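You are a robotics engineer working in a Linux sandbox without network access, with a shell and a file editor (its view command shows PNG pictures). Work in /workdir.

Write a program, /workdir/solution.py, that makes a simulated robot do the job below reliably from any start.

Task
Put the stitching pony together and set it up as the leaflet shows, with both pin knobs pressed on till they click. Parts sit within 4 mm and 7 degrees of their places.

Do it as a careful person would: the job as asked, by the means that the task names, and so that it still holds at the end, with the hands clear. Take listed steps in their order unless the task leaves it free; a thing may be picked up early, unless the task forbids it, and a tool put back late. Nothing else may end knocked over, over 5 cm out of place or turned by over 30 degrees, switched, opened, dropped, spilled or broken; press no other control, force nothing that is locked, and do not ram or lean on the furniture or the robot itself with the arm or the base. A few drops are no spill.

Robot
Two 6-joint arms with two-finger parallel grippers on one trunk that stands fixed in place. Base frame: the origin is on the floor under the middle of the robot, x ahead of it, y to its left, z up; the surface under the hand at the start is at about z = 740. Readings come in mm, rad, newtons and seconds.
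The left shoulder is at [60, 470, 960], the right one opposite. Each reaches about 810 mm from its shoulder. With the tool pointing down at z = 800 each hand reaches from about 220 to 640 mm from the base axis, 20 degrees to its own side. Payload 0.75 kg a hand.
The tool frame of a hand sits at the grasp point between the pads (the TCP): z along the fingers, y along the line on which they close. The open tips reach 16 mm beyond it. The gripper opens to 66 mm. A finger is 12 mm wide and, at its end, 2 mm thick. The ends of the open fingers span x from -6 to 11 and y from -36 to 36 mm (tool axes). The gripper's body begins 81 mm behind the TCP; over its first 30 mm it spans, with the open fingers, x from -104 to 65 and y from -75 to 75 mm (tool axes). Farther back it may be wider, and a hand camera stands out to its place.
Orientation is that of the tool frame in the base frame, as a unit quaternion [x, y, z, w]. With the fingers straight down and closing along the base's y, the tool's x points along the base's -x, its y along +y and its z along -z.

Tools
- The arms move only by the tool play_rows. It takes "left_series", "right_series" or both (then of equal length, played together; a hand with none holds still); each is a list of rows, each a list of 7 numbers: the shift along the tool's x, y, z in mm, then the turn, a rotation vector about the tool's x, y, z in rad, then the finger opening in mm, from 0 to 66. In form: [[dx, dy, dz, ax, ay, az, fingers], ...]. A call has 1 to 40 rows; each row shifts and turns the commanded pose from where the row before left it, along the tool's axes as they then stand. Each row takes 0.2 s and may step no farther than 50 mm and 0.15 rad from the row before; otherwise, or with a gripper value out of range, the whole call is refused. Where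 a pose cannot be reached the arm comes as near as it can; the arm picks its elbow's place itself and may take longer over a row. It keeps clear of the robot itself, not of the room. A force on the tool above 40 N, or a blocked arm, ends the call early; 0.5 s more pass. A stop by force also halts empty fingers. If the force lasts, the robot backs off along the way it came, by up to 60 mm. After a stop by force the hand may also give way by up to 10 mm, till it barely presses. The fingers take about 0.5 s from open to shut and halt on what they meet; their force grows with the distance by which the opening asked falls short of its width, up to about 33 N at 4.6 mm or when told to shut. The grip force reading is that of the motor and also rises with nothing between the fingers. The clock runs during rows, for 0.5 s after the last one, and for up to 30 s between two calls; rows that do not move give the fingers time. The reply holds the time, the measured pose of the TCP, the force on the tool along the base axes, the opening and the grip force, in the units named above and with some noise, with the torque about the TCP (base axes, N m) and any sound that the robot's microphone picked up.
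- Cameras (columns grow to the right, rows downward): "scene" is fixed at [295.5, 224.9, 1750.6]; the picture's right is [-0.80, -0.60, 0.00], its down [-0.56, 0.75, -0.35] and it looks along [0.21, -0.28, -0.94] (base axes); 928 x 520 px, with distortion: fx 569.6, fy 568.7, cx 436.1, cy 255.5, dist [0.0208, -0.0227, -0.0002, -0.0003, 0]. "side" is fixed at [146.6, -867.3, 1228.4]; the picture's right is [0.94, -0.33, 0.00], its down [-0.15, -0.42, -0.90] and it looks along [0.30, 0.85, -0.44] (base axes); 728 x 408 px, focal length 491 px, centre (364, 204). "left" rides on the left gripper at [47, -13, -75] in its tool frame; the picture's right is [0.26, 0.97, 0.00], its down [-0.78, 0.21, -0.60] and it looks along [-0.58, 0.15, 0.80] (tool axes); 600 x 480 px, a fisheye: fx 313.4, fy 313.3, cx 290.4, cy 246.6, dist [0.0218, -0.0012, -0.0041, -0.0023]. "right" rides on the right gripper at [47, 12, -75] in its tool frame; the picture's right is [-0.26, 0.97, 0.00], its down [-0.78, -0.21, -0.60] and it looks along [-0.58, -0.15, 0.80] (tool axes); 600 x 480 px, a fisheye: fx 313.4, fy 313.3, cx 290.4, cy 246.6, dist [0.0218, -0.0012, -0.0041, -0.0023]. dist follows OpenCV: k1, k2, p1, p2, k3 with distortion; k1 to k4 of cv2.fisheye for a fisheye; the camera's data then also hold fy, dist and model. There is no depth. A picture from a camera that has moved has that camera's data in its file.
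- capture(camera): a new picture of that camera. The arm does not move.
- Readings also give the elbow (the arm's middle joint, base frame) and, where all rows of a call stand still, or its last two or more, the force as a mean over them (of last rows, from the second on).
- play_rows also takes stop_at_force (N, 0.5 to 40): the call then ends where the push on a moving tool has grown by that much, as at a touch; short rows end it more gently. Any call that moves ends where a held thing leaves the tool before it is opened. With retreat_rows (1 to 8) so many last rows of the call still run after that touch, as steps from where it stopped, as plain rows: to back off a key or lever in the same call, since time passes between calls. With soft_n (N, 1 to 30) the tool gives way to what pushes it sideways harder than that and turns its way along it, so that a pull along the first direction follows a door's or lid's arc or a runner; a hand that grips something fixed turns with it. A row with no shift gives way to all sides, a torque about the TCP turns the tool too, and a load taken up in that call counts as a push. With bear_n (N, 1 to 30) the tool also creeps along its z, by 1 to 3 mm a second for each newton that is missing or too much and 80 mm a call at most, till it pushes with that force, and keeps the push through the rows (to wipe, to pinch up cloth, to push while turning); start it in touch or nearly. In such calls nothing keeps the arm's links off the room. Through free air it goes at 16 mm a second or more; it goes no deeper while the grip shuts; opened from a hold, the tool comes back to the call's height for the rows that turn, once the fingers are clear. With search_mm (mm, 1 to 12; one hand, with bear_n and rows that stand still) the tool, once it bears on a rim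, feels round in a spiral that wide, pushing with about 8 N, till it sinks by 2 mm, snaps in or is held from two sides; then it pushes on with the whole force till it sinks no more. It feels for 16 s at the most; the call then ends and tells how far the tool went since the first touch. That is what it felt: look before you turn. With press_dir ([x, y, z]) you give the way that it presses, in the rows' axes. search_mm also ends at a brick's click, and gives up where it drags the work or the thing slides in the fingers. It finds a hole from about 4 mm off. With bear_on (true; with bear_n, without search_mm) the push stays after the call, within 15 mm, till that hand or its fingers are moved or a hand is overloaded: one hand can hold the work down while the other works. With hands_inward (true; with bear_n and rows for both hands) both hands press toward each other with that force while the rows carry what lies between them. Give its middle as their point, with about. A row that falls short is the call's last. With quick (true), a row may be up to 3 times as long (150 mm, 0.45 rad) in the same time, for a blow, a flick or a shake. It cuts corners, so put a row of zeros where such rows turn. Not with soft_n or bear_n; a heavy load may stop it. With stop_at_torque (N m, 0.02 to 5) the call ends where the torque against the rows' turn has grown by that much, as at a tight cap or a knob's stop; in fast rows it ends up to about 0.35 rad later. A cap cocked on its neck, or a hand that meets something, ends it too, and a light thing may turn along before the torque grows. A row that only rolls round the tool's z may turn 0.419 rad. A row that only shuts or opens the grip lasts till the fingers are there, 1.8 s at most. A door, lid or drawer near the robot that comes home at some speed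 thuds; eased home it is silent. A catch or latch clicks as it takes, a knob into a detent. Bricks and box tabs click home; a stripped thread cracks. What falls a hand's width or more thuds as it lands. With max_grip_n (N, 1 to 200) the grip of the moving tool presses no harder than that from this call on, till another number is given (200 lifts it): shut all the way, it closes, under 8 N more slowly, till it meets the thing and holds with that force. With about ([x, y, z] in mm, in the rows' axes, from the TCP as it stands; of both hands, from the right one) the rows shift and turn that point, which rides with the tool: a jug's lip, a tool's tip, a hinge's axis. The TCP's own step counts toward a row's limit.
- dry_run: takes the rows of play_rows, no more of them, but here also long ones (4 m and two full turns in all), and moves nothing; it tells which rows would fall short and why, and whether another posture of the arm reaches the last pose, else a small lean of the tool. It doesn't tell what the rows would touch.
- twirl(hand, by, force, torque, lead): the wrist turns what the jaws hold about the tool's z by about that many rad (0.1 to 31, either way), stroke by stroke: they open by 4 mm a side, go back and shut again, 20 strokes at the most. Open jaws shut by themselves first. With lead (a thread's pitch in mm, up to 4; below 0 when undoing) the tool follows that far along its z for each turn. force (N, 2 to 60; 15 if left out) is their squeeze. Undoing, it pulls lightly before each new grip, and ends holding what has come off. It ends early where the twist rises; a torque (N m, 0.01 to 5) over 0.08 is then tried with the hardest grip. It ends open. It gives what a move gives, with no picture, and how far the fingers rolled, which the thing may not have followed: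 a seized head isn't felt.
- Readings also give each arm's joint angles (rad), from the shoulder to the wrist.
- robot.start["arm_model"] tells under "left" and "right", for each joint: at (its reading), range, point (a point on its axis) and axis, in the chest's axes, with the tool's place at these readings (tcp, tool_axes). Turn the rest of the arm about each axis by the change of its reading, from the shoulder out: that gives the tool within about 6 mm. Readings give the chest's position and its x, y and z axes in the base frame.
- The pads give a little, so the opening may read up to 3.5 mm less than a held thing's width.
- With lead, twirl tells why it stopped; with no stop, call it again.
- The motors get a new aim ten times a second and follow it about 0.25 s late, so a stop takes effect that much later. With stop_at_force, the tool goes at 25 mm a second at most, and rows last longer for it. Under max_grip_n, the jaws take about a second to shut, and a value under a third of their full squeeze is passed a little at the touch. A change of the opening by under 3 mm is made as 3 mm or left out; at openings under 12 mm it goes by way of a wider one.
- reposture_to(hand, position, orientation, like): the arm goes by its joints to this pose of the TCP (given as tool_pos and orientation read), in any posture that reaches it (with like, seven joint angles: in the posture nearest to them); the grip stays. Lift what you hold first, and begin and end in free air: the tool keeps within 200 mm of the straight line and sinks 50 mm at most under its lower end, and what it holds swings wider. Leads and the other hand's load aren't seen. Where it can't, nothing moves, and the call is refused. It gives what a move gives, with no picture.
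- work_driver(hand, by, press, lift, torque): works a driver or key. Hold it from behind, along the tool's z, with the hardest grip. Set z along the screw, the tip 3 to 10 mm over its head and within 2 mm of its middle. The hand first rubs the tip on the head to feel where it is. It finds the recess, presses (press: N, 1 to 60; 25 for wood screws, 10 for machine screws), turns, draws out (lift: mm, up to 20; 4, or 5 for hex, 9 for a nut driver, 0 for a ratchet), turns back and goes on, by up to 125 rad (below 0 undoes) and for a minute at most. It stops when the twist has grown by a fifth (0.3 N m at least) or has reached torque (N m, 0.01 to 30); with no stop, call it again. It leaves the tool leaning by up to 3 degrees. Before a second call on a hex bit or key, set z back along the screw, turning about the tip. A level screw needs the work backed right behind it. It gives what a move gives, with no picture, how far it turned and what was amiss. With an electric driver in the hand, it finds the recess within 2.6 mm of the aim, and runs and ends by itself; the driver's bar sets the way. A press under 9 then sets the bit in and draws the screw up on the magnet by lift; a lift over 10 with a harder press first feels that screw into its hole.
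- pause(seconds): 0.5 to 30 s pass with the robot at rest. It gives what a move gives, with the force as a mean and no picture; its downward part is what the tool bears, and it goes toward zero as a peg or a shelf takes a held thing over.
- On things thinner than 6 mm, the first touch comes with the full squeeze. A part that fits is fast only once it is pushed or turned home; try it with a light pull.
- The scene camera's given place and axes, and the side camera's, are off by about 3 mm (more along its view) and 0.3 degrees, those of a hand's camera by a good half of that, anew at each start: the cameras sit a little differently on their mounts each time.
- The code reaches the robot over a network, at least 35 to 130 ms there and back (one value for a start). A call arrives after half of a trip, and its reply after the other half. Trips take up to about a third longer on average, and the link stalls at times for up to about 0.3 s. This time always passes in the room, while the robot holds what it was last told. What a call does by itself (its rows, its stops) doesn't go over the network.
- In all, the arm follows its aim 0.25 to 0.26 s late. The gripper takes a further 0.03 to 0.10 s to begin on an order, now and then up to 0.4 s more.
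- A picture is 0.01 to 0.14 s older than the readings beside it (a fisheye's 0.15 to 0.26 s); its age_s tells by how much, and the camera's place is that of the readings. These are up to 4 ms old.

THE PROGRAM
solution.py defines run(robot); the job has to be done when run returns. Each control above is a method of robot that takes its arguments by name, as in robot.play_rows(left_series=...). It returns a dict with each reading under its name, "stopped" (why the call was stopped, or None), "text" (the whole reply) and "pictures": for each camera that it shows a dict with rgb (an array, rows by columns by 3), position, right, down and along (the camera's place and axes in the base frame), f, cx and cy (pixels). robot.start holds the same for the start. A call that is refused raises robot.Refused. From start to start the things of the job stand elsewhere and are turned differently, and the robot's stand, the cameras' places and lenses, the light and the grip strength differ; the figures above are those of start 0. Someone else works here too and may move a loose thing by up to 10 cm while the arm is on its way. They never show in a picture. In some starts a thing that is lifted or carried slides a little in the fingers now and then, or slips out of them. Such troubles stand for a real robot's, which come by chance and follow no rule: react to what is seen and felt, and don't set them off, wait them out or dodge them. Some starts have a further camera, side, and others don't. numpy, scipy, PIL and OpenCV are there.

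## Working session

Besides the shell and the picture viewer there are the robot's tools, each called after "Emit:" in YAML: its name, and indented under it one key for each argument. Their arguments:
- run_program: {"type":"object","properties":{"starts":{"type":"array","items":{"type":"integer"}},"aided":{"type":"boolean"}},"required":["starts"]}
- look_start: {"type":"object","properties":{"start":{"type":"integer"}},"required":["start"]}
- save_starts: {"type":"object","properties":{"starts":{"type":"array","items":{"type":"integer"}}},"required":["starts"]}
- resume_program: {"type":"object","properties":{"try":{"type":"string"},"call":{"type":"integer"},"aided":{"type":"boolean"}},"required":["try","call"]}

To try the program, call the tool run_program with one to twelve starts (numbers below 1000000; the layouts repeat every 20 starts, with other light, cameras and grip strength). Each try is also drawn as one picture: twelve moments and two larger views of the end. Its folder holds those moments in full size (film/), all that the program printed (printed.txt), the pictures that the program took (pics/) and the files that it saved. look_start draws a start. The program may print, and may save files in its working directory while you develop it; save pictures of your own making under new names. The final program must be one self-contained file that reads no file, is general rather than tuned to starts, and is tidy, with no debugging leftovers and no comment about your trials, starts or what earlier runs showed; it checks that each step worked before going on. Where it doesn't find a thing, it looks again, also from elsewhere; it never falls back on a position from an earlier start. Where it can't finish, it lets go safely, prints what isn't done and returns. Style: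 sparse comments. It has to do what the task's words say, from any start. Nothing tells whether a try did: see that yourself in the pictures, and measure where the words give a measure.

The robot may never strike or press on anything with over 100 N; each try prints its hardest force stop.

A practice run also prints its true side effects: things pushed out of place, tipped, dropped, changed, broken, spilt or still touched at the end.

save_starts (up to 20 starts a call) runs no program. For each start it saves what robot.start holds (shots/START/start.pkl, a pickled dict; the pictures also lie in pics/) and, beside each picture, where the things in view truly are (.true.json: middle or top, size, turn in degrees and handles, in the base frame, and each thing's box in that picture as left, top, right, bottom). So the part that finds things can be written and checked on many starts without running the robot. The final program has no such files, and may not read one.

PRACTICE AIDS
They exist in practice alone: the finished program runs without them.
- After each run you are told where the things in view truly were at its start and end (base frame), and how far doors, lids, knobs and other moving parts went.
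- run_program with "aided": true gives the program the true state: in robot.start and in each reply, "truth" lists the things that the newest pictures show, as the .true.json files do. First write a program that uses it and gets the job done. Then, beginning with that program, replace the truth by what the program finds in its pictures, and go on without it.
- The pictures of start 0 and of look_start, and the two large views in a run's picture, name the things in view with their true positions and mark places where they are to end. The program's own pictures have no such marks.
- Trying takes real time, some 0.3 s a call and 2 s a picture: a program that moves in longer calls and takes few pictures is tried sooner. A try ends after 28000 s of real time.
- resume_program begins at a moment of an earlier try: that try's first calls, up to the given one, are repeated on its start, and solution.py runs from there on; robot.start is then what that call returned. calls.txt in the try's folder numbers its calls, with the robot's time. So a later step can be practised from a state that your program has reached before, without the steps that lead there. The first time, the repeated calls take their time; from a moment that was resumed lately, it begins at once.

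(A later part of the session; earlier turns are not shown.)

View /workdir/v/a.png

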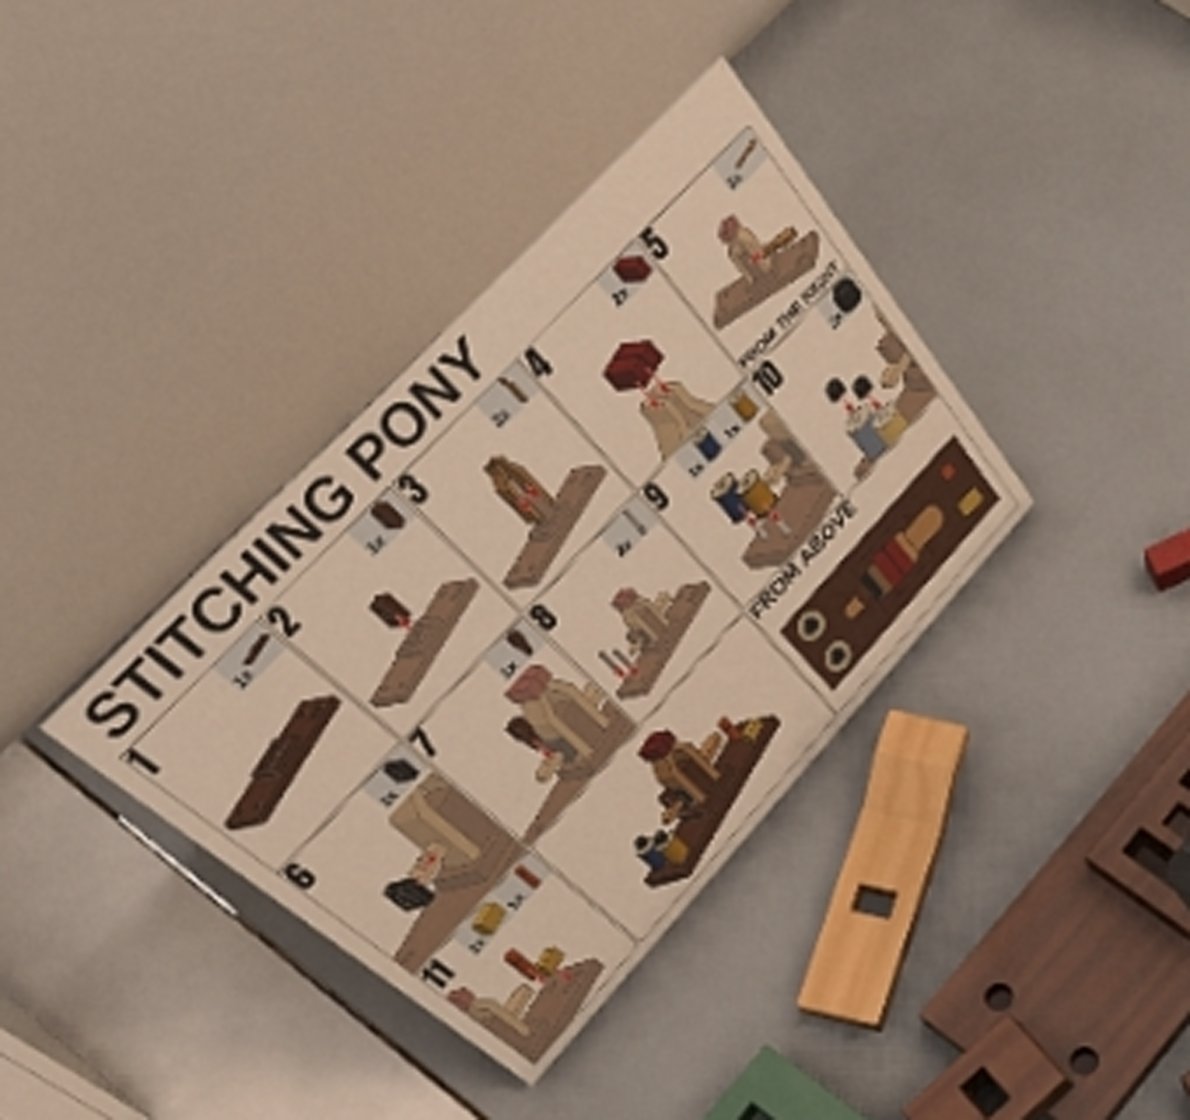

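View /workdir/v/b.png

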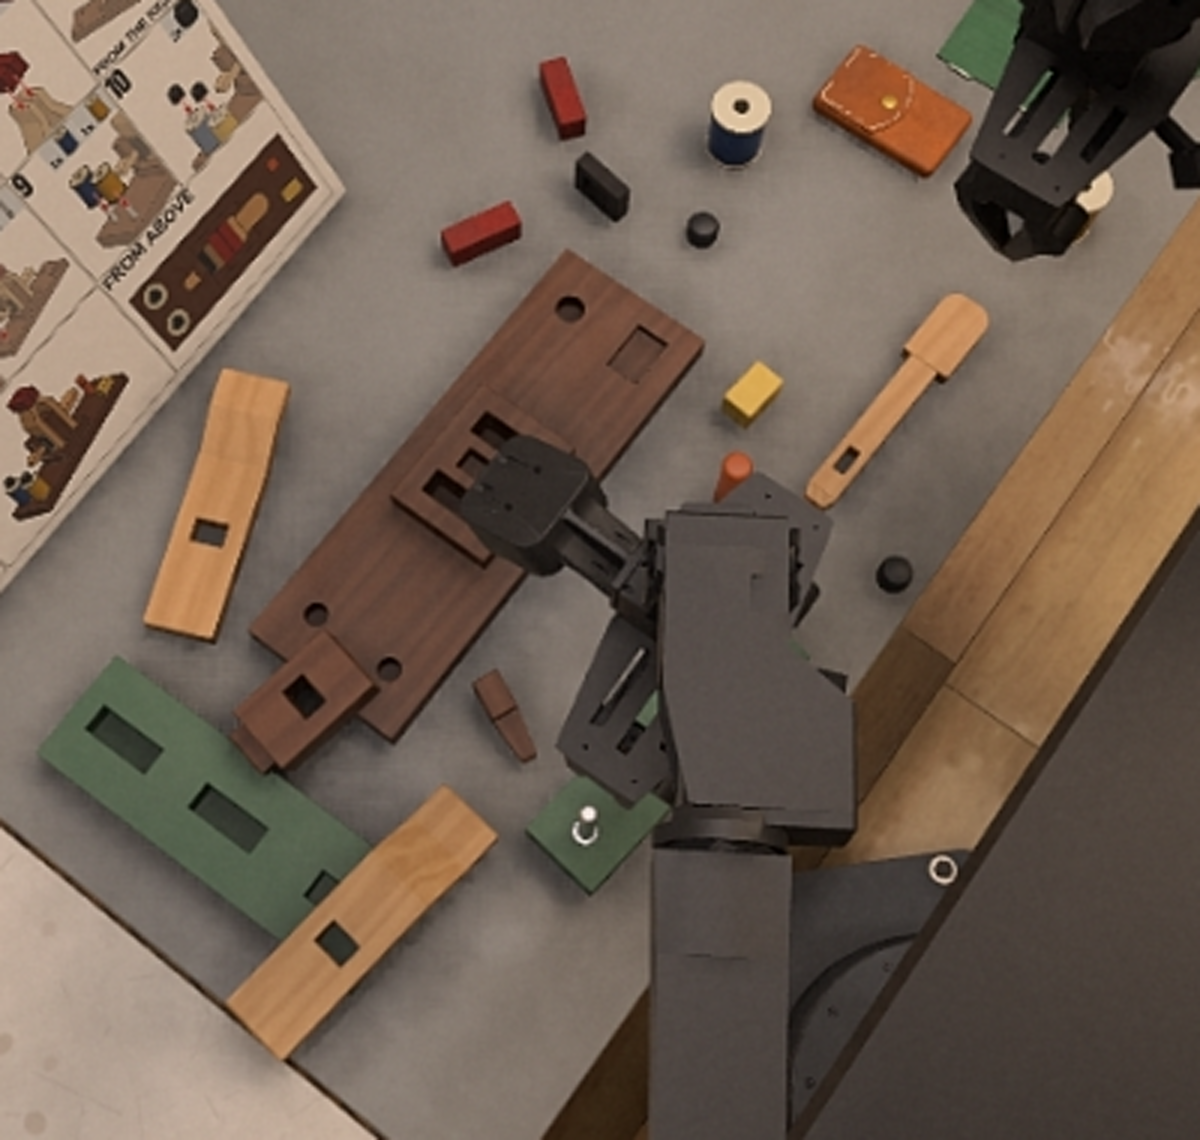

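View /workdir/v/c.png

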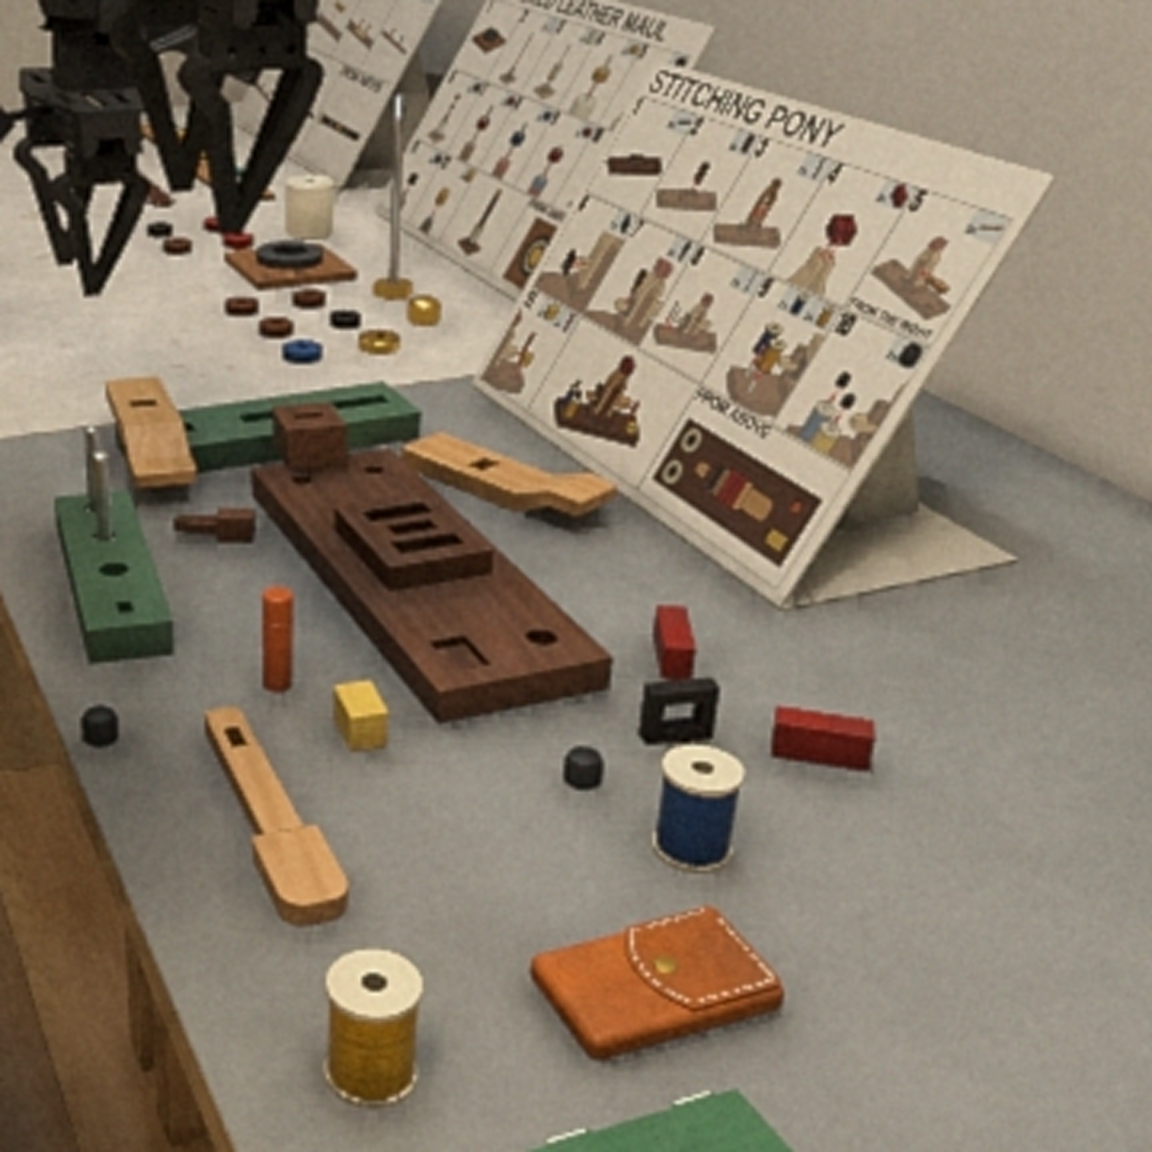

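```bash
cd /workdir; cat > /tmp/l.py <<'E'
import json,pickle
for s in range(20):
    d=pickle.load(open(f'shots/{s}/start.pkl','rb'))
    T={}
    print('---',s, 'L',d['left_tool_pos'],'R',d['right_tool_pos'],'chest',d['chest position'], 'scene',d['pictures']['scene']['position'], d['pictures']['scene']['rgb'].shape, 'side' in d['pictures'] and (d['pictures']['side']['position'], d['pictures']['side']['rgb'].shape), d['pictures']['left']['rgb'].shape)
    for c in ['scene','left','right','side']:
        for t in json.load(open(f'shots/{s}/pics/000_{c}.true.json'))['things']:
            T[(t['name'],tuple(t['centre']))]=t
    for t in sorted(T.values(),key=lambda t:t['name']):
        print('  ',t['name'][:16].ljust(16),[int(x) for x in t['centre']],[int(x) for x in t['size']],int(t['yaw']),t['tilt'],[int(x) for x in t['foot_top_z']], {k:v for k,v in t.items() if k not in('name','centre','size','yaw','tilt','foot_top_z','box')} or '')
E
python3 /tmp/l.py > /tmp/all.txt; head -90 /tmp/all.txt; grep -- --- /tmp/all.txt
```

```text
--- 0 L [349.9, 35.5, 957.3] R [346.9, -232.8, 1066.3] chest [-0.1, -0.1, 959.7] scene [ 295.5  224.9 1750.6] (520, 928, 3) (array([ 146.6, -867.3, 1228.4]), (408, 728, 3)) (480, 600, 3)
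   beeswax block    [437, -196, 752] [34, 22, 24] 84 0 [740, 764] 
   draw bar         [362, -249, 747] [175, 34, 14] -92 0 [740, 754] 
   leather jaw cove [645, -184, 751] [18, 51, 23] -26 0 [740, 763] 
   leather jaw cove [663, -300, 751] [18, 51, 23] -126 0 [740, 763] 
   leather washer   [600, -257, 757] [12, 40, 34] -99 0 [740, 774] 
   needle case      [411, -133, 771] [18, 18, 62] 128 0 [740, 802] 
   pin knob         [300, -152, 749] [21, 21, 18] -7 0 [740, 758] 
   pony jaw         [659, 63, 754] [28, 44, 168] 113 90 [740, 768] 
   pony jaw         [428, 203, 768] [28, 44, 168] 91 87 [750, 785] 
   reel pin         [358, 89, 785] [14, 14, 77] -97 0 [747, 824] 
   reel pin         [353, 44, 785] [14, 14, 77] -97 0 [747, 824] 
   spacer block     [531, 134, 777] [31, 44, 82] -90 82 [755, 799] 
   stitching pony b [535, -45, 761] [320, 110, 42] -90 0 [740, 782] 
   thread reel      [345, -428, 764] [38, 38, 49] 180 0 [740, 789] 
   thread reel      [553, -346, 764] [38, 38, 49] 63 0 [740, 789] 
   wedge            [435, 63, 750] [17, 20, 56] 66 90 [740, 760] 
--- 1 L [348.0, 50.1, 957.3] R [388.3, -277.4, 1045.5] chest [0.0, 0.0, 960.1] scene [ 525.7  116.  1782.7] (520, 928, 3) (array([ 130.9,  764.4, 1188. ]), (408, 728, 3)) (480, 600, 3)
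   beeswax block    [392, 111, 752] [34, 22, 24] 177 0 [740, 764] 
   draw bar         [301, -147, 747] [175, 34, 14] -75 0 [740, 754] 
   leather jaw cove [615, -276, 751] [18, 51, 23] 101 0 [740, 763] 
   leather jaw cove [586, -133, 751] [18, 51, 23] -119 0 [740, 763] 
   leather washer   [583, 32, 757] [12, 40, 34] -40 0 [740, 774] 
   needle case      [282, 298, 771] [18, 18, 62] -78 0 [740, 802] 
   pin knob         [517, -294, 749] [21, 21, 18] 77 0 [740, 758] 
   pony jaw         [257, 176, 754] [28, 44, 168] 90 90 [740, 768] 
   pony jaw         [663, 229, 749] [28, 44, 168] -118 85 [728, 770] 
   reel pin         [330, 162, 785] [14, 14, 77] -90 0 [747, 824] 
   reel pin         [330, 116, 785] [14, 14, 77] -90 0 [747, 824] 
   spacer block     [273, 44, 781] [31, 44, 82] -3 0 [740, 822] 
   stitching pony b [485, 5, 761] [320, 110, 42] -90 0 [740, 782] 
   thread reel      [576, -351, 764] [38, 38, 49] -3 0 [740, 789] 
   thread reel      [536, -242, 764] [38, 38, 49] 95 0 [740, 789] 
   wedge            [392, 155, 768] [17, 20, 56] 68 0 [740, 796] 
--- 2 L [271.3, 100.0, 1064.4] R [369.8, -190.8, 981.1] chest [0.0, 0.2, 959.9] scene [ 301.8   68.4 1835.3] (520, 928, 3) (array([ 200.1,  898.7, 1120.1]), (408, 728, 3)) (480, 600, 3)
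   beeswax block    [311, -55, 752] [34, 22, 24] -86 0 [740, 764] 
   draw bar         [362, -133, 747] [175, 34, 14] -94 0 [740, 754] 
   leather jaw cove [582, -357, 751] [18, 51, 23] -42 0 [740, 763] 
   leather jaw cove [662, -198, 751] [18, 51, 23] 93 0 [740, 763] 
   leather washer   [312, 55, 757] [12, 40, 34] 134 0 [740, 774] 
   needle case      [292, -132, 771] [18, 18, 62] -150 0 [740, 802] 
   pin knob         [443, 53, 749] [21, 21, 18] 149 0 [740, 758] 
   pony jaw         [361, 327, 754] [28, 44, 168] 113 90 [740, 768] 
   pony jaw         [690, 343, 754] [28, 44, 168] -1 90 [740, 768] 
   reel pin         [380, 212, 785] [14, 14, 77] -90 0 [747, 824] 
   reel pin         [380, 166, 785] [14, 14, 77] -90 0 [747, 824] 
   spacer block     [549, 401, 755] [31, 44, 82] -166 90 [740, 771] 
   stitching pony b [542, 8, 761] [320, 110, 42] -89 0 [740, 782] 
   thread reel      [442, -204, 764] [38, 38, 49] 96 0 [740, 789] 
   thread reel      [568, -231, 764] [38, 38, 49] -111 0 [740, 789] 
   wedge            [350, -10, 768] [17, 20, 56] -4 0 [740, 796] 
--- 3 L [287.6, 15.9, 1034.6] R [370.7, -355.2, 1087.1] chest [0.0, 0.1, 960.1] scene [ 155.1 -249.6 1810.5] (520, 928, 3) (array([   63.4, -1165.4,  1379.5]), (408, 728, 3)) (480, 600, 3)
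   beeswax block    [595, -152, 752] [34, 22, 24] 1 0 [740, 764] 
   draw bar         [308, -166, 747] [175, 34, 14] -90 0 [740, 754] 
   leather jaw cove [341, -306, 751] [18, 51, 23] -76 0 [740, 763] 
   leather jaw cove [648, -322, 751] [18, 51, 23] 136 0 [740, 763] 
   leather washer   [401, 60, 757] [12, 40, 34] 155 0 [740, 774] 
   needle case      [408, -55, 771] [18, 18, 62] 162 0 [740, 802] 
   pin knob         [362, -252, 749] [21, 21, 18] 179 0 [740, 758] 
   pony jaw         [286, 252, 754] [28, 44, 168] 57 90 [740, 768] 
   pony jaw         [519, 336, 754] [28, 44, 168] -4 90 [740, 768] 
   reel pin         [314, 169, 785] [14, 14, 77] -87 0 [747, 824] 
   reel pin         [316, 123, 785] [14, 14, 77] -87 0 [747, 824] 
   spacer block     [335, -43, 781] [31, 44, 82] 111 0 [740, 822] 
   stitching pony b [494, -2, 761] [320, 110, 42] -91 0 [740, 782] 
   thread reel      [527, -284, 764] [38, 38, 49] -12 0 [740, 789] 
   thread reel      [579, -219, 764] [38, 38, 49] 62 0 [740, 789] 
   wedge            [614, -73, 768] [17, 20, 56] 65 0 [740, 796] 
--- 4 L [322.4, 144.2, 997.9] R [389.8, -217.9, 980.2] chest [-0.1, -0.0, 960.0] scene [ 315.5  -31.5 1800.4] (520, 928, 3) (array([  149.9, -1113.6,  1159.2]), (408, 728, 3)) (480, 600, 3)
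   beeswax block    [724, -178, 752] [34, 22, 24] 130 0 [740, 764] 
   draw bar         [370, -80, 747] [175, 34, 14] -79 0 [740, 754] 
   leather jaw cove [520, -235, 751] [18, 51, 23] 39 0 [740, 763] 
   leather jaw cove [604, -114, 751] [18, 51, 23] -84 0 [740, 763] 
   leather washer   [505, -138, 757] [12, 40, 34] -150 0 [740, 774] 
   needle case      [426, 185, 771] [18, 18, 62] -162 0 [740, 802] 
   pin knob         [300, -31, 749] [21, 21, 18] -28 0 [740, 758] 
   pony jaw         [364, 334, 754] [28, 44, 168] 58 90 [740, 768] 
   pony jaw         [608, 311, 831] [28, 44, 168] -90 0 [747, 915] 
   reel pin         [362, 206, 785] [14, 14, 77] -88 0 [747, 824] 
   reel pin         [364, 160, 785] [14, 14, 77] -88 0 [747, 824] 
   spacer block     [555, 367, 781] [31, 44, 82] -112 0 [740, 822] 
   stitching pony b [514, 79, 761] [320, 110, 42] -90 0 [740, 782] 
   thread reel      [667, -188, 764] [38, 38, 49] -91 0 [740, 789] 
   thread reel      [597, -214, 764] [38, 38, 49] 128 0 [740, 789] 
   wedge            [302, 132, 768] [17, 20, 56] 146 0 [740, 796] 
--- 5 L [332.8, 117.7, 1036.9] R [322.3, -143.7, 1065.2] chest [0.1, 0.1, 959.9] scene [  -4.6 -267.5 2157.3] (520, 928, 3) (array([  -26.3, -1171.9,  1363.7]), (408, 728, 3)) (480, 600, 3)
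   beeswax block    [549, -271, 752] [34, 22, 24] -171 0 [740, 764] 
   draw bar         [282, -112, 747] [175, 34, 14] 96 0 [740, 754] 
   leather jaw cove [648, -361, 751] [18, 51, 23] 24 0 [740, 763] 
   leather jaw cove [370, -228, 751] [18, 51, 23] 70 0 [740, 763] 
--- 0 L [349.9, 35.5, 957.3] R [346.9, -232.8, 1066.3] chest [-0.1, -0.1, 959.7] scene [ 295.5  224.9 1750.6] (520, 928, 3) (array([ 146.6, -867.3, 1228.4]), (408, 728, 3)) (480, 600, 3)
--- 1 L [348.0, 50.1, 957.3] R [388.3, -277.4, 1045.5] chest [0.0, 0.0, 960.1] scene [ 525.7  116.  1782.7] (520, 928, 3) (array([ 130.9,  764.4, 1188. ]), (408, 728, 3)) (480, 600, 3)
--- 2 L [271.3, 100.0, 1064.4] R [369.8, -190.8, 981.1] chest [0.0, 0.2, 959.9] scene [ 301.8   68.4 1835.3] (520, 928, 3) (array([ 200.1,  898.7, 1120.1]), (408, 728, 3)) (480, 600, 3)
--- 3 L [287.6, 15.9, 1034.6] R [370.7, -355.2, 1087.1] chest [0.0, 0.1, 960.1] scene [ 155.1 -249.6 1810.5] (520, 928, 3) (array([   63.4, -1165.4,  1379.5]), (408, 728, 3)) (480, 600, 3)
--- 4 L [322.4, 144.2, 997.9] R [389.8, -217.9, 980.2] chest [-0.1, -0.0, 960.0] scene [ 315.5  -31.5 1800.4] (520, 928, 3) (array([  149.9, -1113.6,  1159.2]), (408, 728, 3)) (480, 600, 3)
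--- 5 L [332.8, 117.7, 1036.9] R [322.3, -143.7, 1065.2] chest [0.1, 0.1, 959.9] scene [  -4.6 -267.5 2157.3] (520, 928, 3) (array([  -26.3, -1171.9,  1363.7]), (408, 728, 3)) (480, 600, 3)
--- 6 L [304.3, 180.7, 1080.5] R [278.3, -75.1, 1050.1] chest [0.1, 0.2, 959.9] scene [  21.2  371.9 2112.1] (520, 928, 3) (array([ 145.8, 1006.3, 1068.6]), (408, 728, 3)) (480, 600, 3)
--- 7 L [286.8, 28.7, 1045.7] R [435.4, -382.4, 1030.1] chest [0.0, 0.0, 959.9] scene [ 154.3 -100.9 1807.2] (520, 928, 3) (array([ 103.5,  732. , 1141.8]), (408, 728, 3)) (480, 600, 3)
--- 8 L [281.5, 63.8, 1046.1] R [429.8, -311.0, 1050.8] chest [0.1, 0.0, 960.1] scene [  17.9  -63.1 1772.2] (520, 928, 3) (array([ 338.6, -893. , 1083.9]), (408, 728, 3)) (480, 600, 3)
--- 9 L [340.9, 87.5, 1028.2] R [343.3, -237.3, 1002.6] chest [0.0, 0.0, 959.9] scene [ 526.9  143.4 1873.2] (520, 928, 3) (array([ 111.6,  856.6, 1299.3]), (408, 728, 3)) (480, 600, 3)
--- 10 L [280.8, 67.5, 1061.1] R [370.9, -191.0, 1013.1] chest [-0.1, -0.1, 960.0] scene [  24.4  109.8 2096.5] (520, 928, 3) (array([ 231.5,  861.3, 1279.9]), (408, 728, 3)) (480, 600, 3)
--- 11 L [343.7, 76.4, 1006.7] R [348.8, -229.0, 1003.6] chest [-0.0, 0.1, 960.1] scene [ 502.2   84.  1888.9] (520, 928, 3) (array([  72.7,  933.3, 1270.8]), (408, 728, 3)) (480, 600, 3)
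--- 12 L [347.3, 58.7, 982.0] R [352.3, -223.4, 1064.3] chest [-0.1, 0.1, 960.0] scene [ 250.7  127.1 1809.2] (520, 928, 3) (array([ 127.9, 1151.7, 1245.9]), (408, 728, 3)) (480, 600, 3)
--- 13 L [433.8, 338.1, 994.1] R [344.5, -74.1, 1032.6] chest [0.0, 0.1, 960.1] scene [ 165.4  284.2 1791.6] (520, 928, 3) (array([ 126.3,  982.5, 1278.6]), (408, 728, 3)) (480, 600, 3)
--- 14 L [327.3, 131.0, 1020.7] R [368.1, -196.5, 1008.7] chest [-0.1, 0.1, 959.9] scene [ 266.7  378.5 1750.4] (520, 928, 3) (array([   68.2, -1035.8,  1430.1]), (408, 728, 3)) (480, 600, 3)
--- 15 L [346.9, 58.8, 958.3] R [366.9, -252.7, 1053.5] chest [-0.1, 0.0, 960.0] scene [ 741.1  -74.4 1808.7] (520, 928, 3) (array([   67. , -1198.7,  1349.6]), (408, 728, 3)) (480, 600, 3)
--- 16 L [320.9, 148.3, 1027.2] R [263.8, -117.2, 1074.5] chest [0.2, -0.0, 960.0] scene [ 241.9  345.5 1822. ] (520, 928, 3) (array([ 294.5, 1003.9, 1177.5]), (408, 728, 3)) (480, 600, 3)
--- 17 L [332.3, 118.7, 1036.0] R [368.8, -194.2, 1003.0] chest [0.1, 0.1, 959.9] scene [ 603.9   41.3 1867.7] (520, 928, 3) (array([ 282.2,  921.6, 1231.6]), (408, 728, 3)) (480, 600, 3)
--- 18 L [387.5, 151.1, 958.5] R [365.9, -199.0, 995.7] chest [-0.1, -0.0, 960.0] scene [ 239.7   51.5 1831.9] (520, 928, 3) (array([ 336.7, -872.1, 1139.7]), (408, 728, 3)) (480, 600, 3)
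--- 19 L [334.4, 112.0, 1010.6] R [375.0, -182.5, 1013.9] chest [-0.0, -0.0, 960.0] scene [ 577.2  148.1 1843.6] (520, 928, 3) (array([ 230.8, -840.4, 1073.7]), (408, 728, 3)) (480, 600, 3)
```

```bash
cd /workdir; python3 - <<'E'
import cv2,numpy as np
for k in range(5):
    ims=[cv2.imread(f'shots/{s}/pics/000_scene.png') for s in range(4*k,4*k+4)]
    for i,im in enumerate(ims): cv2.putText(im,str(4*k+i),(10,30),0,1,(0,255,255),2)
    cv2.imwrite(f'v/m{k}.png',np.vstack([np.hstack(ims[:2]),np.hstack(ims[2:])]))
E
grep -E "^---|pony jaw|spacer|stitching" /tmp/all.txt | cut -c1-80 | sed 's/ L \[.*//' 
```

```text
--- 0
   pony jaw         [659, 63, 754] [28, 44, 168] 113 90 [740, 768] 
   pony jaw         [428, 203, 768] [28, 44, 168] 91 87 [750, 785] 
   spacer block     [531, 134, 777] [31, 44, 82] -90 82 [755, 799] 
   stitching pony b [535, -45, 761] [320, 110, 42] -90 0 [740, 782] 
--- 1
   pony jaw         [257, 176, 754] [28, 44, 168] 90 90 [740, 768] 
   pony jaw         [663, 229, 749] [28, 44, 168] -118 85 [728, 770] 
   spacer block     [273, 44, 781] [31, 44, 82] -3 0 [740, 822] 
   stitching pony b [485, 5, 761] [320, 110, 42] -90 0 [740, 782] 
--- 2
   pony jaw         [361, 327, 754] [28, 44, 168] 113 90 [740, 768] 
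   pony jaw         [690, 343, 754] [28, 44, 168] -1 90 [740, 768] 
   spacer block     [549, 401, 755] [31, 44, 82] -166 90 [740, 771] 
   stitching pony b [542, 8, 761] [320, 110, 42] -89 0 [740, 782] 
--- 3
   pony jaw         [286, 252, 754] [28, 44, 168] 57 90 [740, 768] 
   pony jaw         [519, 336, 754] [28, 44, 168] -4 90 [740, 768] 
   spacer block     [335, -43, 781] [31, 44, 82] 111 0 [740, 822] 
   stitching pony b [494, -2, 761] [320, 110, 42] -91 0 [740, 782] 
--- 4
   pony jaw         [364, 334, 754] [28, 44, 168] 58 90 [740, 768] 
   pony jaw         [608, 311, 831] [28, 44, 168] -90 0 [747, 915] 
   spacer block     [555, 367, 781] [31, 44, 82] -112 0 [740, 822] 
   stitching pony b [514, 79, 761] [320, 110, 42] -90 0 [740, 782] 
--- 5
   pony jaw         [625, 310, 754] [28, 44, 168] -128 90 [740, 768] 
   pony jaw         [417, 322, 749] [28, 44, 168] -2 85 [728, 770] 
   spacer block     [599, 155, 781] [31, 44, 82] 168 0 [740, 822] 
   stitching pony b [485, 5, 761] [320, 110, 42] -90 0 [740, 782] 
--- 6
   pony jaw         [475, 441, 766] [28, 44, 168] 86 90 [752, 780] 
   pony jaw         [307, 349, 754] [28, 44, 168] 98 90 [740, 768] 
   spacer block     [643, 286, 781] [31, 44, 82] -45 0 [740, 822] 
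   stitching pony b [535, 155, 761] [320, 110, 42] -90 0 [740, 782] 
--- 7
   pony jaw         [624, -44, 771] [28, 44, 168] 176 70 [728, 813] 
   pony jaw         [517, 223, 754] [28, 44, 168] 124 90 [740, 768] 
   spacer block     [631, 185, 781] [31, 44, 82] -38 0 [740, 822] 
   stitching pony b [485, -95, 761] [320, 110, 42] -90 0 [740, 782] 
--- 8
   pony jaw         [609, 139, 758] [28, 44, 168] 92 87 [740, 776] 
   pony jaw         [510, 330, 758] [28, 44, 168] -90 89 [740, 776] 
   spacer block     [317, 230, 781] [31, 44, 82] -42 0 [740, 822] 
   stitching pony b [485, 5, 761] [320, 110, 42] -90 0 [740, 782] 
--- 9
   pony jaw         [629, 118, 754] [28, 44, 168] 89 90 [740, 768] 
   pony jaw         [713, 348, 754] [28, 44, 168] -145 90 [740, 768] 
   spacer block     [349, 268, 781] [31, 44, 82] 73 0 [740, 822] 
   stitching pony b [506, 71, 761] [320, 110, 42] -89 0 [740, 782] 
--- 10
   pony jaw         [765, 346, 754] [28, 44, 168] 65 90 [740, 768] 
   pony jaw         [543, 394, 749] [28, 44, 168] -168 85 [728, 770] 
   spacer block     [362, 341, 781] [31, 44, 82] 69 0 [740, 822] 
   stitching pony b [600, 55, 761] [320, 110, 42] 85 0 [740, 782] 
--- 11
   pony jaw         [581, 419, 753] [28, 44, 168] -50 89 [737, 769] 
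   pony jaw         [360, 314, 749] [28, 44, 168] 6 85 [728, 770] 
   spacer block     [328, 271, 781] [31, 44, 82] -88 0 [740, 822] 
   stitching pony b [476, 23, 761] [320, 110, 42] -85 0 [740, 782] 
--- 12
   pony jaw         [604, 255, 824] [28, 44, 168] -27 0 [740, 908] 
   pony jaw         [619, 114, 824] [28, 44, 168] -2 0 [740, 908] 
   spacer block     [260, 315, 755] [31, 44, 82] 10 90 [740, 771] 
   stitching pony b [469, -8, 761] [320, 110, 42] -85 0 [740, 782] 
--- 13
   pony jaw         [354, 531, 754] [28, 44, 168] 36 90 [740, 768] 
   pony jaw         [680, 149, 800] [28, 44, 168] 169 45 [731, 869] 
   spacer block     [336, 433, 781] [31, 44, 82] -141 0 [740, 822] 
   stitching pony b [485, 205, 761] [320, 110, 42] -90 0 [740, 782] 
--- 14
   pony jaw         [447, 392, 774] [28, 44, 168] 15 69 [728, 821] 
   pony jaw         [343, 282, 754] [28, 44, 168] 105 90 [740, 768] 
   spacer block     [390, 369, 762] [31, 44, 82] -96 90 [740, 784] 
   stitching pony b [534, 66, 761] [320, 110, 42] -91 0 [740, 782] 
--- 15
   pony jaw         [427, 231, 767] [28, 44, 168] 180 85 [745, 790] 
   pony jaw         [468, 286, 754] [28, 44, 168] -170 90 [740, 768] 
   spacer block     [451, 86, 781] [31, 44, 82] 168 0 [740, 822] 
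   stitching pony b [554, -9, 761] [320, 110, 42] 88 0 [740, 782] 
--- 16
   pony jaw         [318, 223, 754] [28, 44, 168] -102 90 [740, 768] 
   pony jaw         [573, 433, 749] [28, 44, 168] -94 85 [728, 770] 
   spacer block     [359, 312, 762] [31, 44, 82] -114 90 [740, 784] 
   stitching pony b [592, 54, 761] [320, 110, 42] -91 0 [740, 782] 
--- 17
   pony jaw         [497, 381, 754] [28, 44, 168] 155 90 [740, 768] 
   pony jaw         [634, 380, 824] [28, 44, 168] 95 0 [740, 908] 
   spacer block     [740, 359, 781] [31, 44, 82] 40 0 [740, 822] 
   stitching pony b [601, 87, 761] [320, 110, 42] -88 0 [740, 782] 
--- 18
   pony jaw         [581, 142, 762] [28, 44, 168] 38 90 [740, 784] 
   pony jaw         [482, 268, 766] [28, 44, 168] 118 90 [752, 780] 
   spacer block     [302, 229, 781] [31, 44, 82] 65 0 [740, 822] 
   stitching pony b [485, 5, 761] [320, 110, 42] -90 0 [740, 782] 
--- 19
   pony jaw         [464, 323, 831] [28, 44, 168] -95 0 [747, 915] 
   pony jaw         [642, 249, 802] [28, 44, 168] -170 43 [731, 874] 
   spacer block     [459, 453, 755] [31, 44, 82] 60 90 [740, 771] 
   stitching pony b [488, 69, 761] [320, 110, 42] -89 0 [740, 782] 
```

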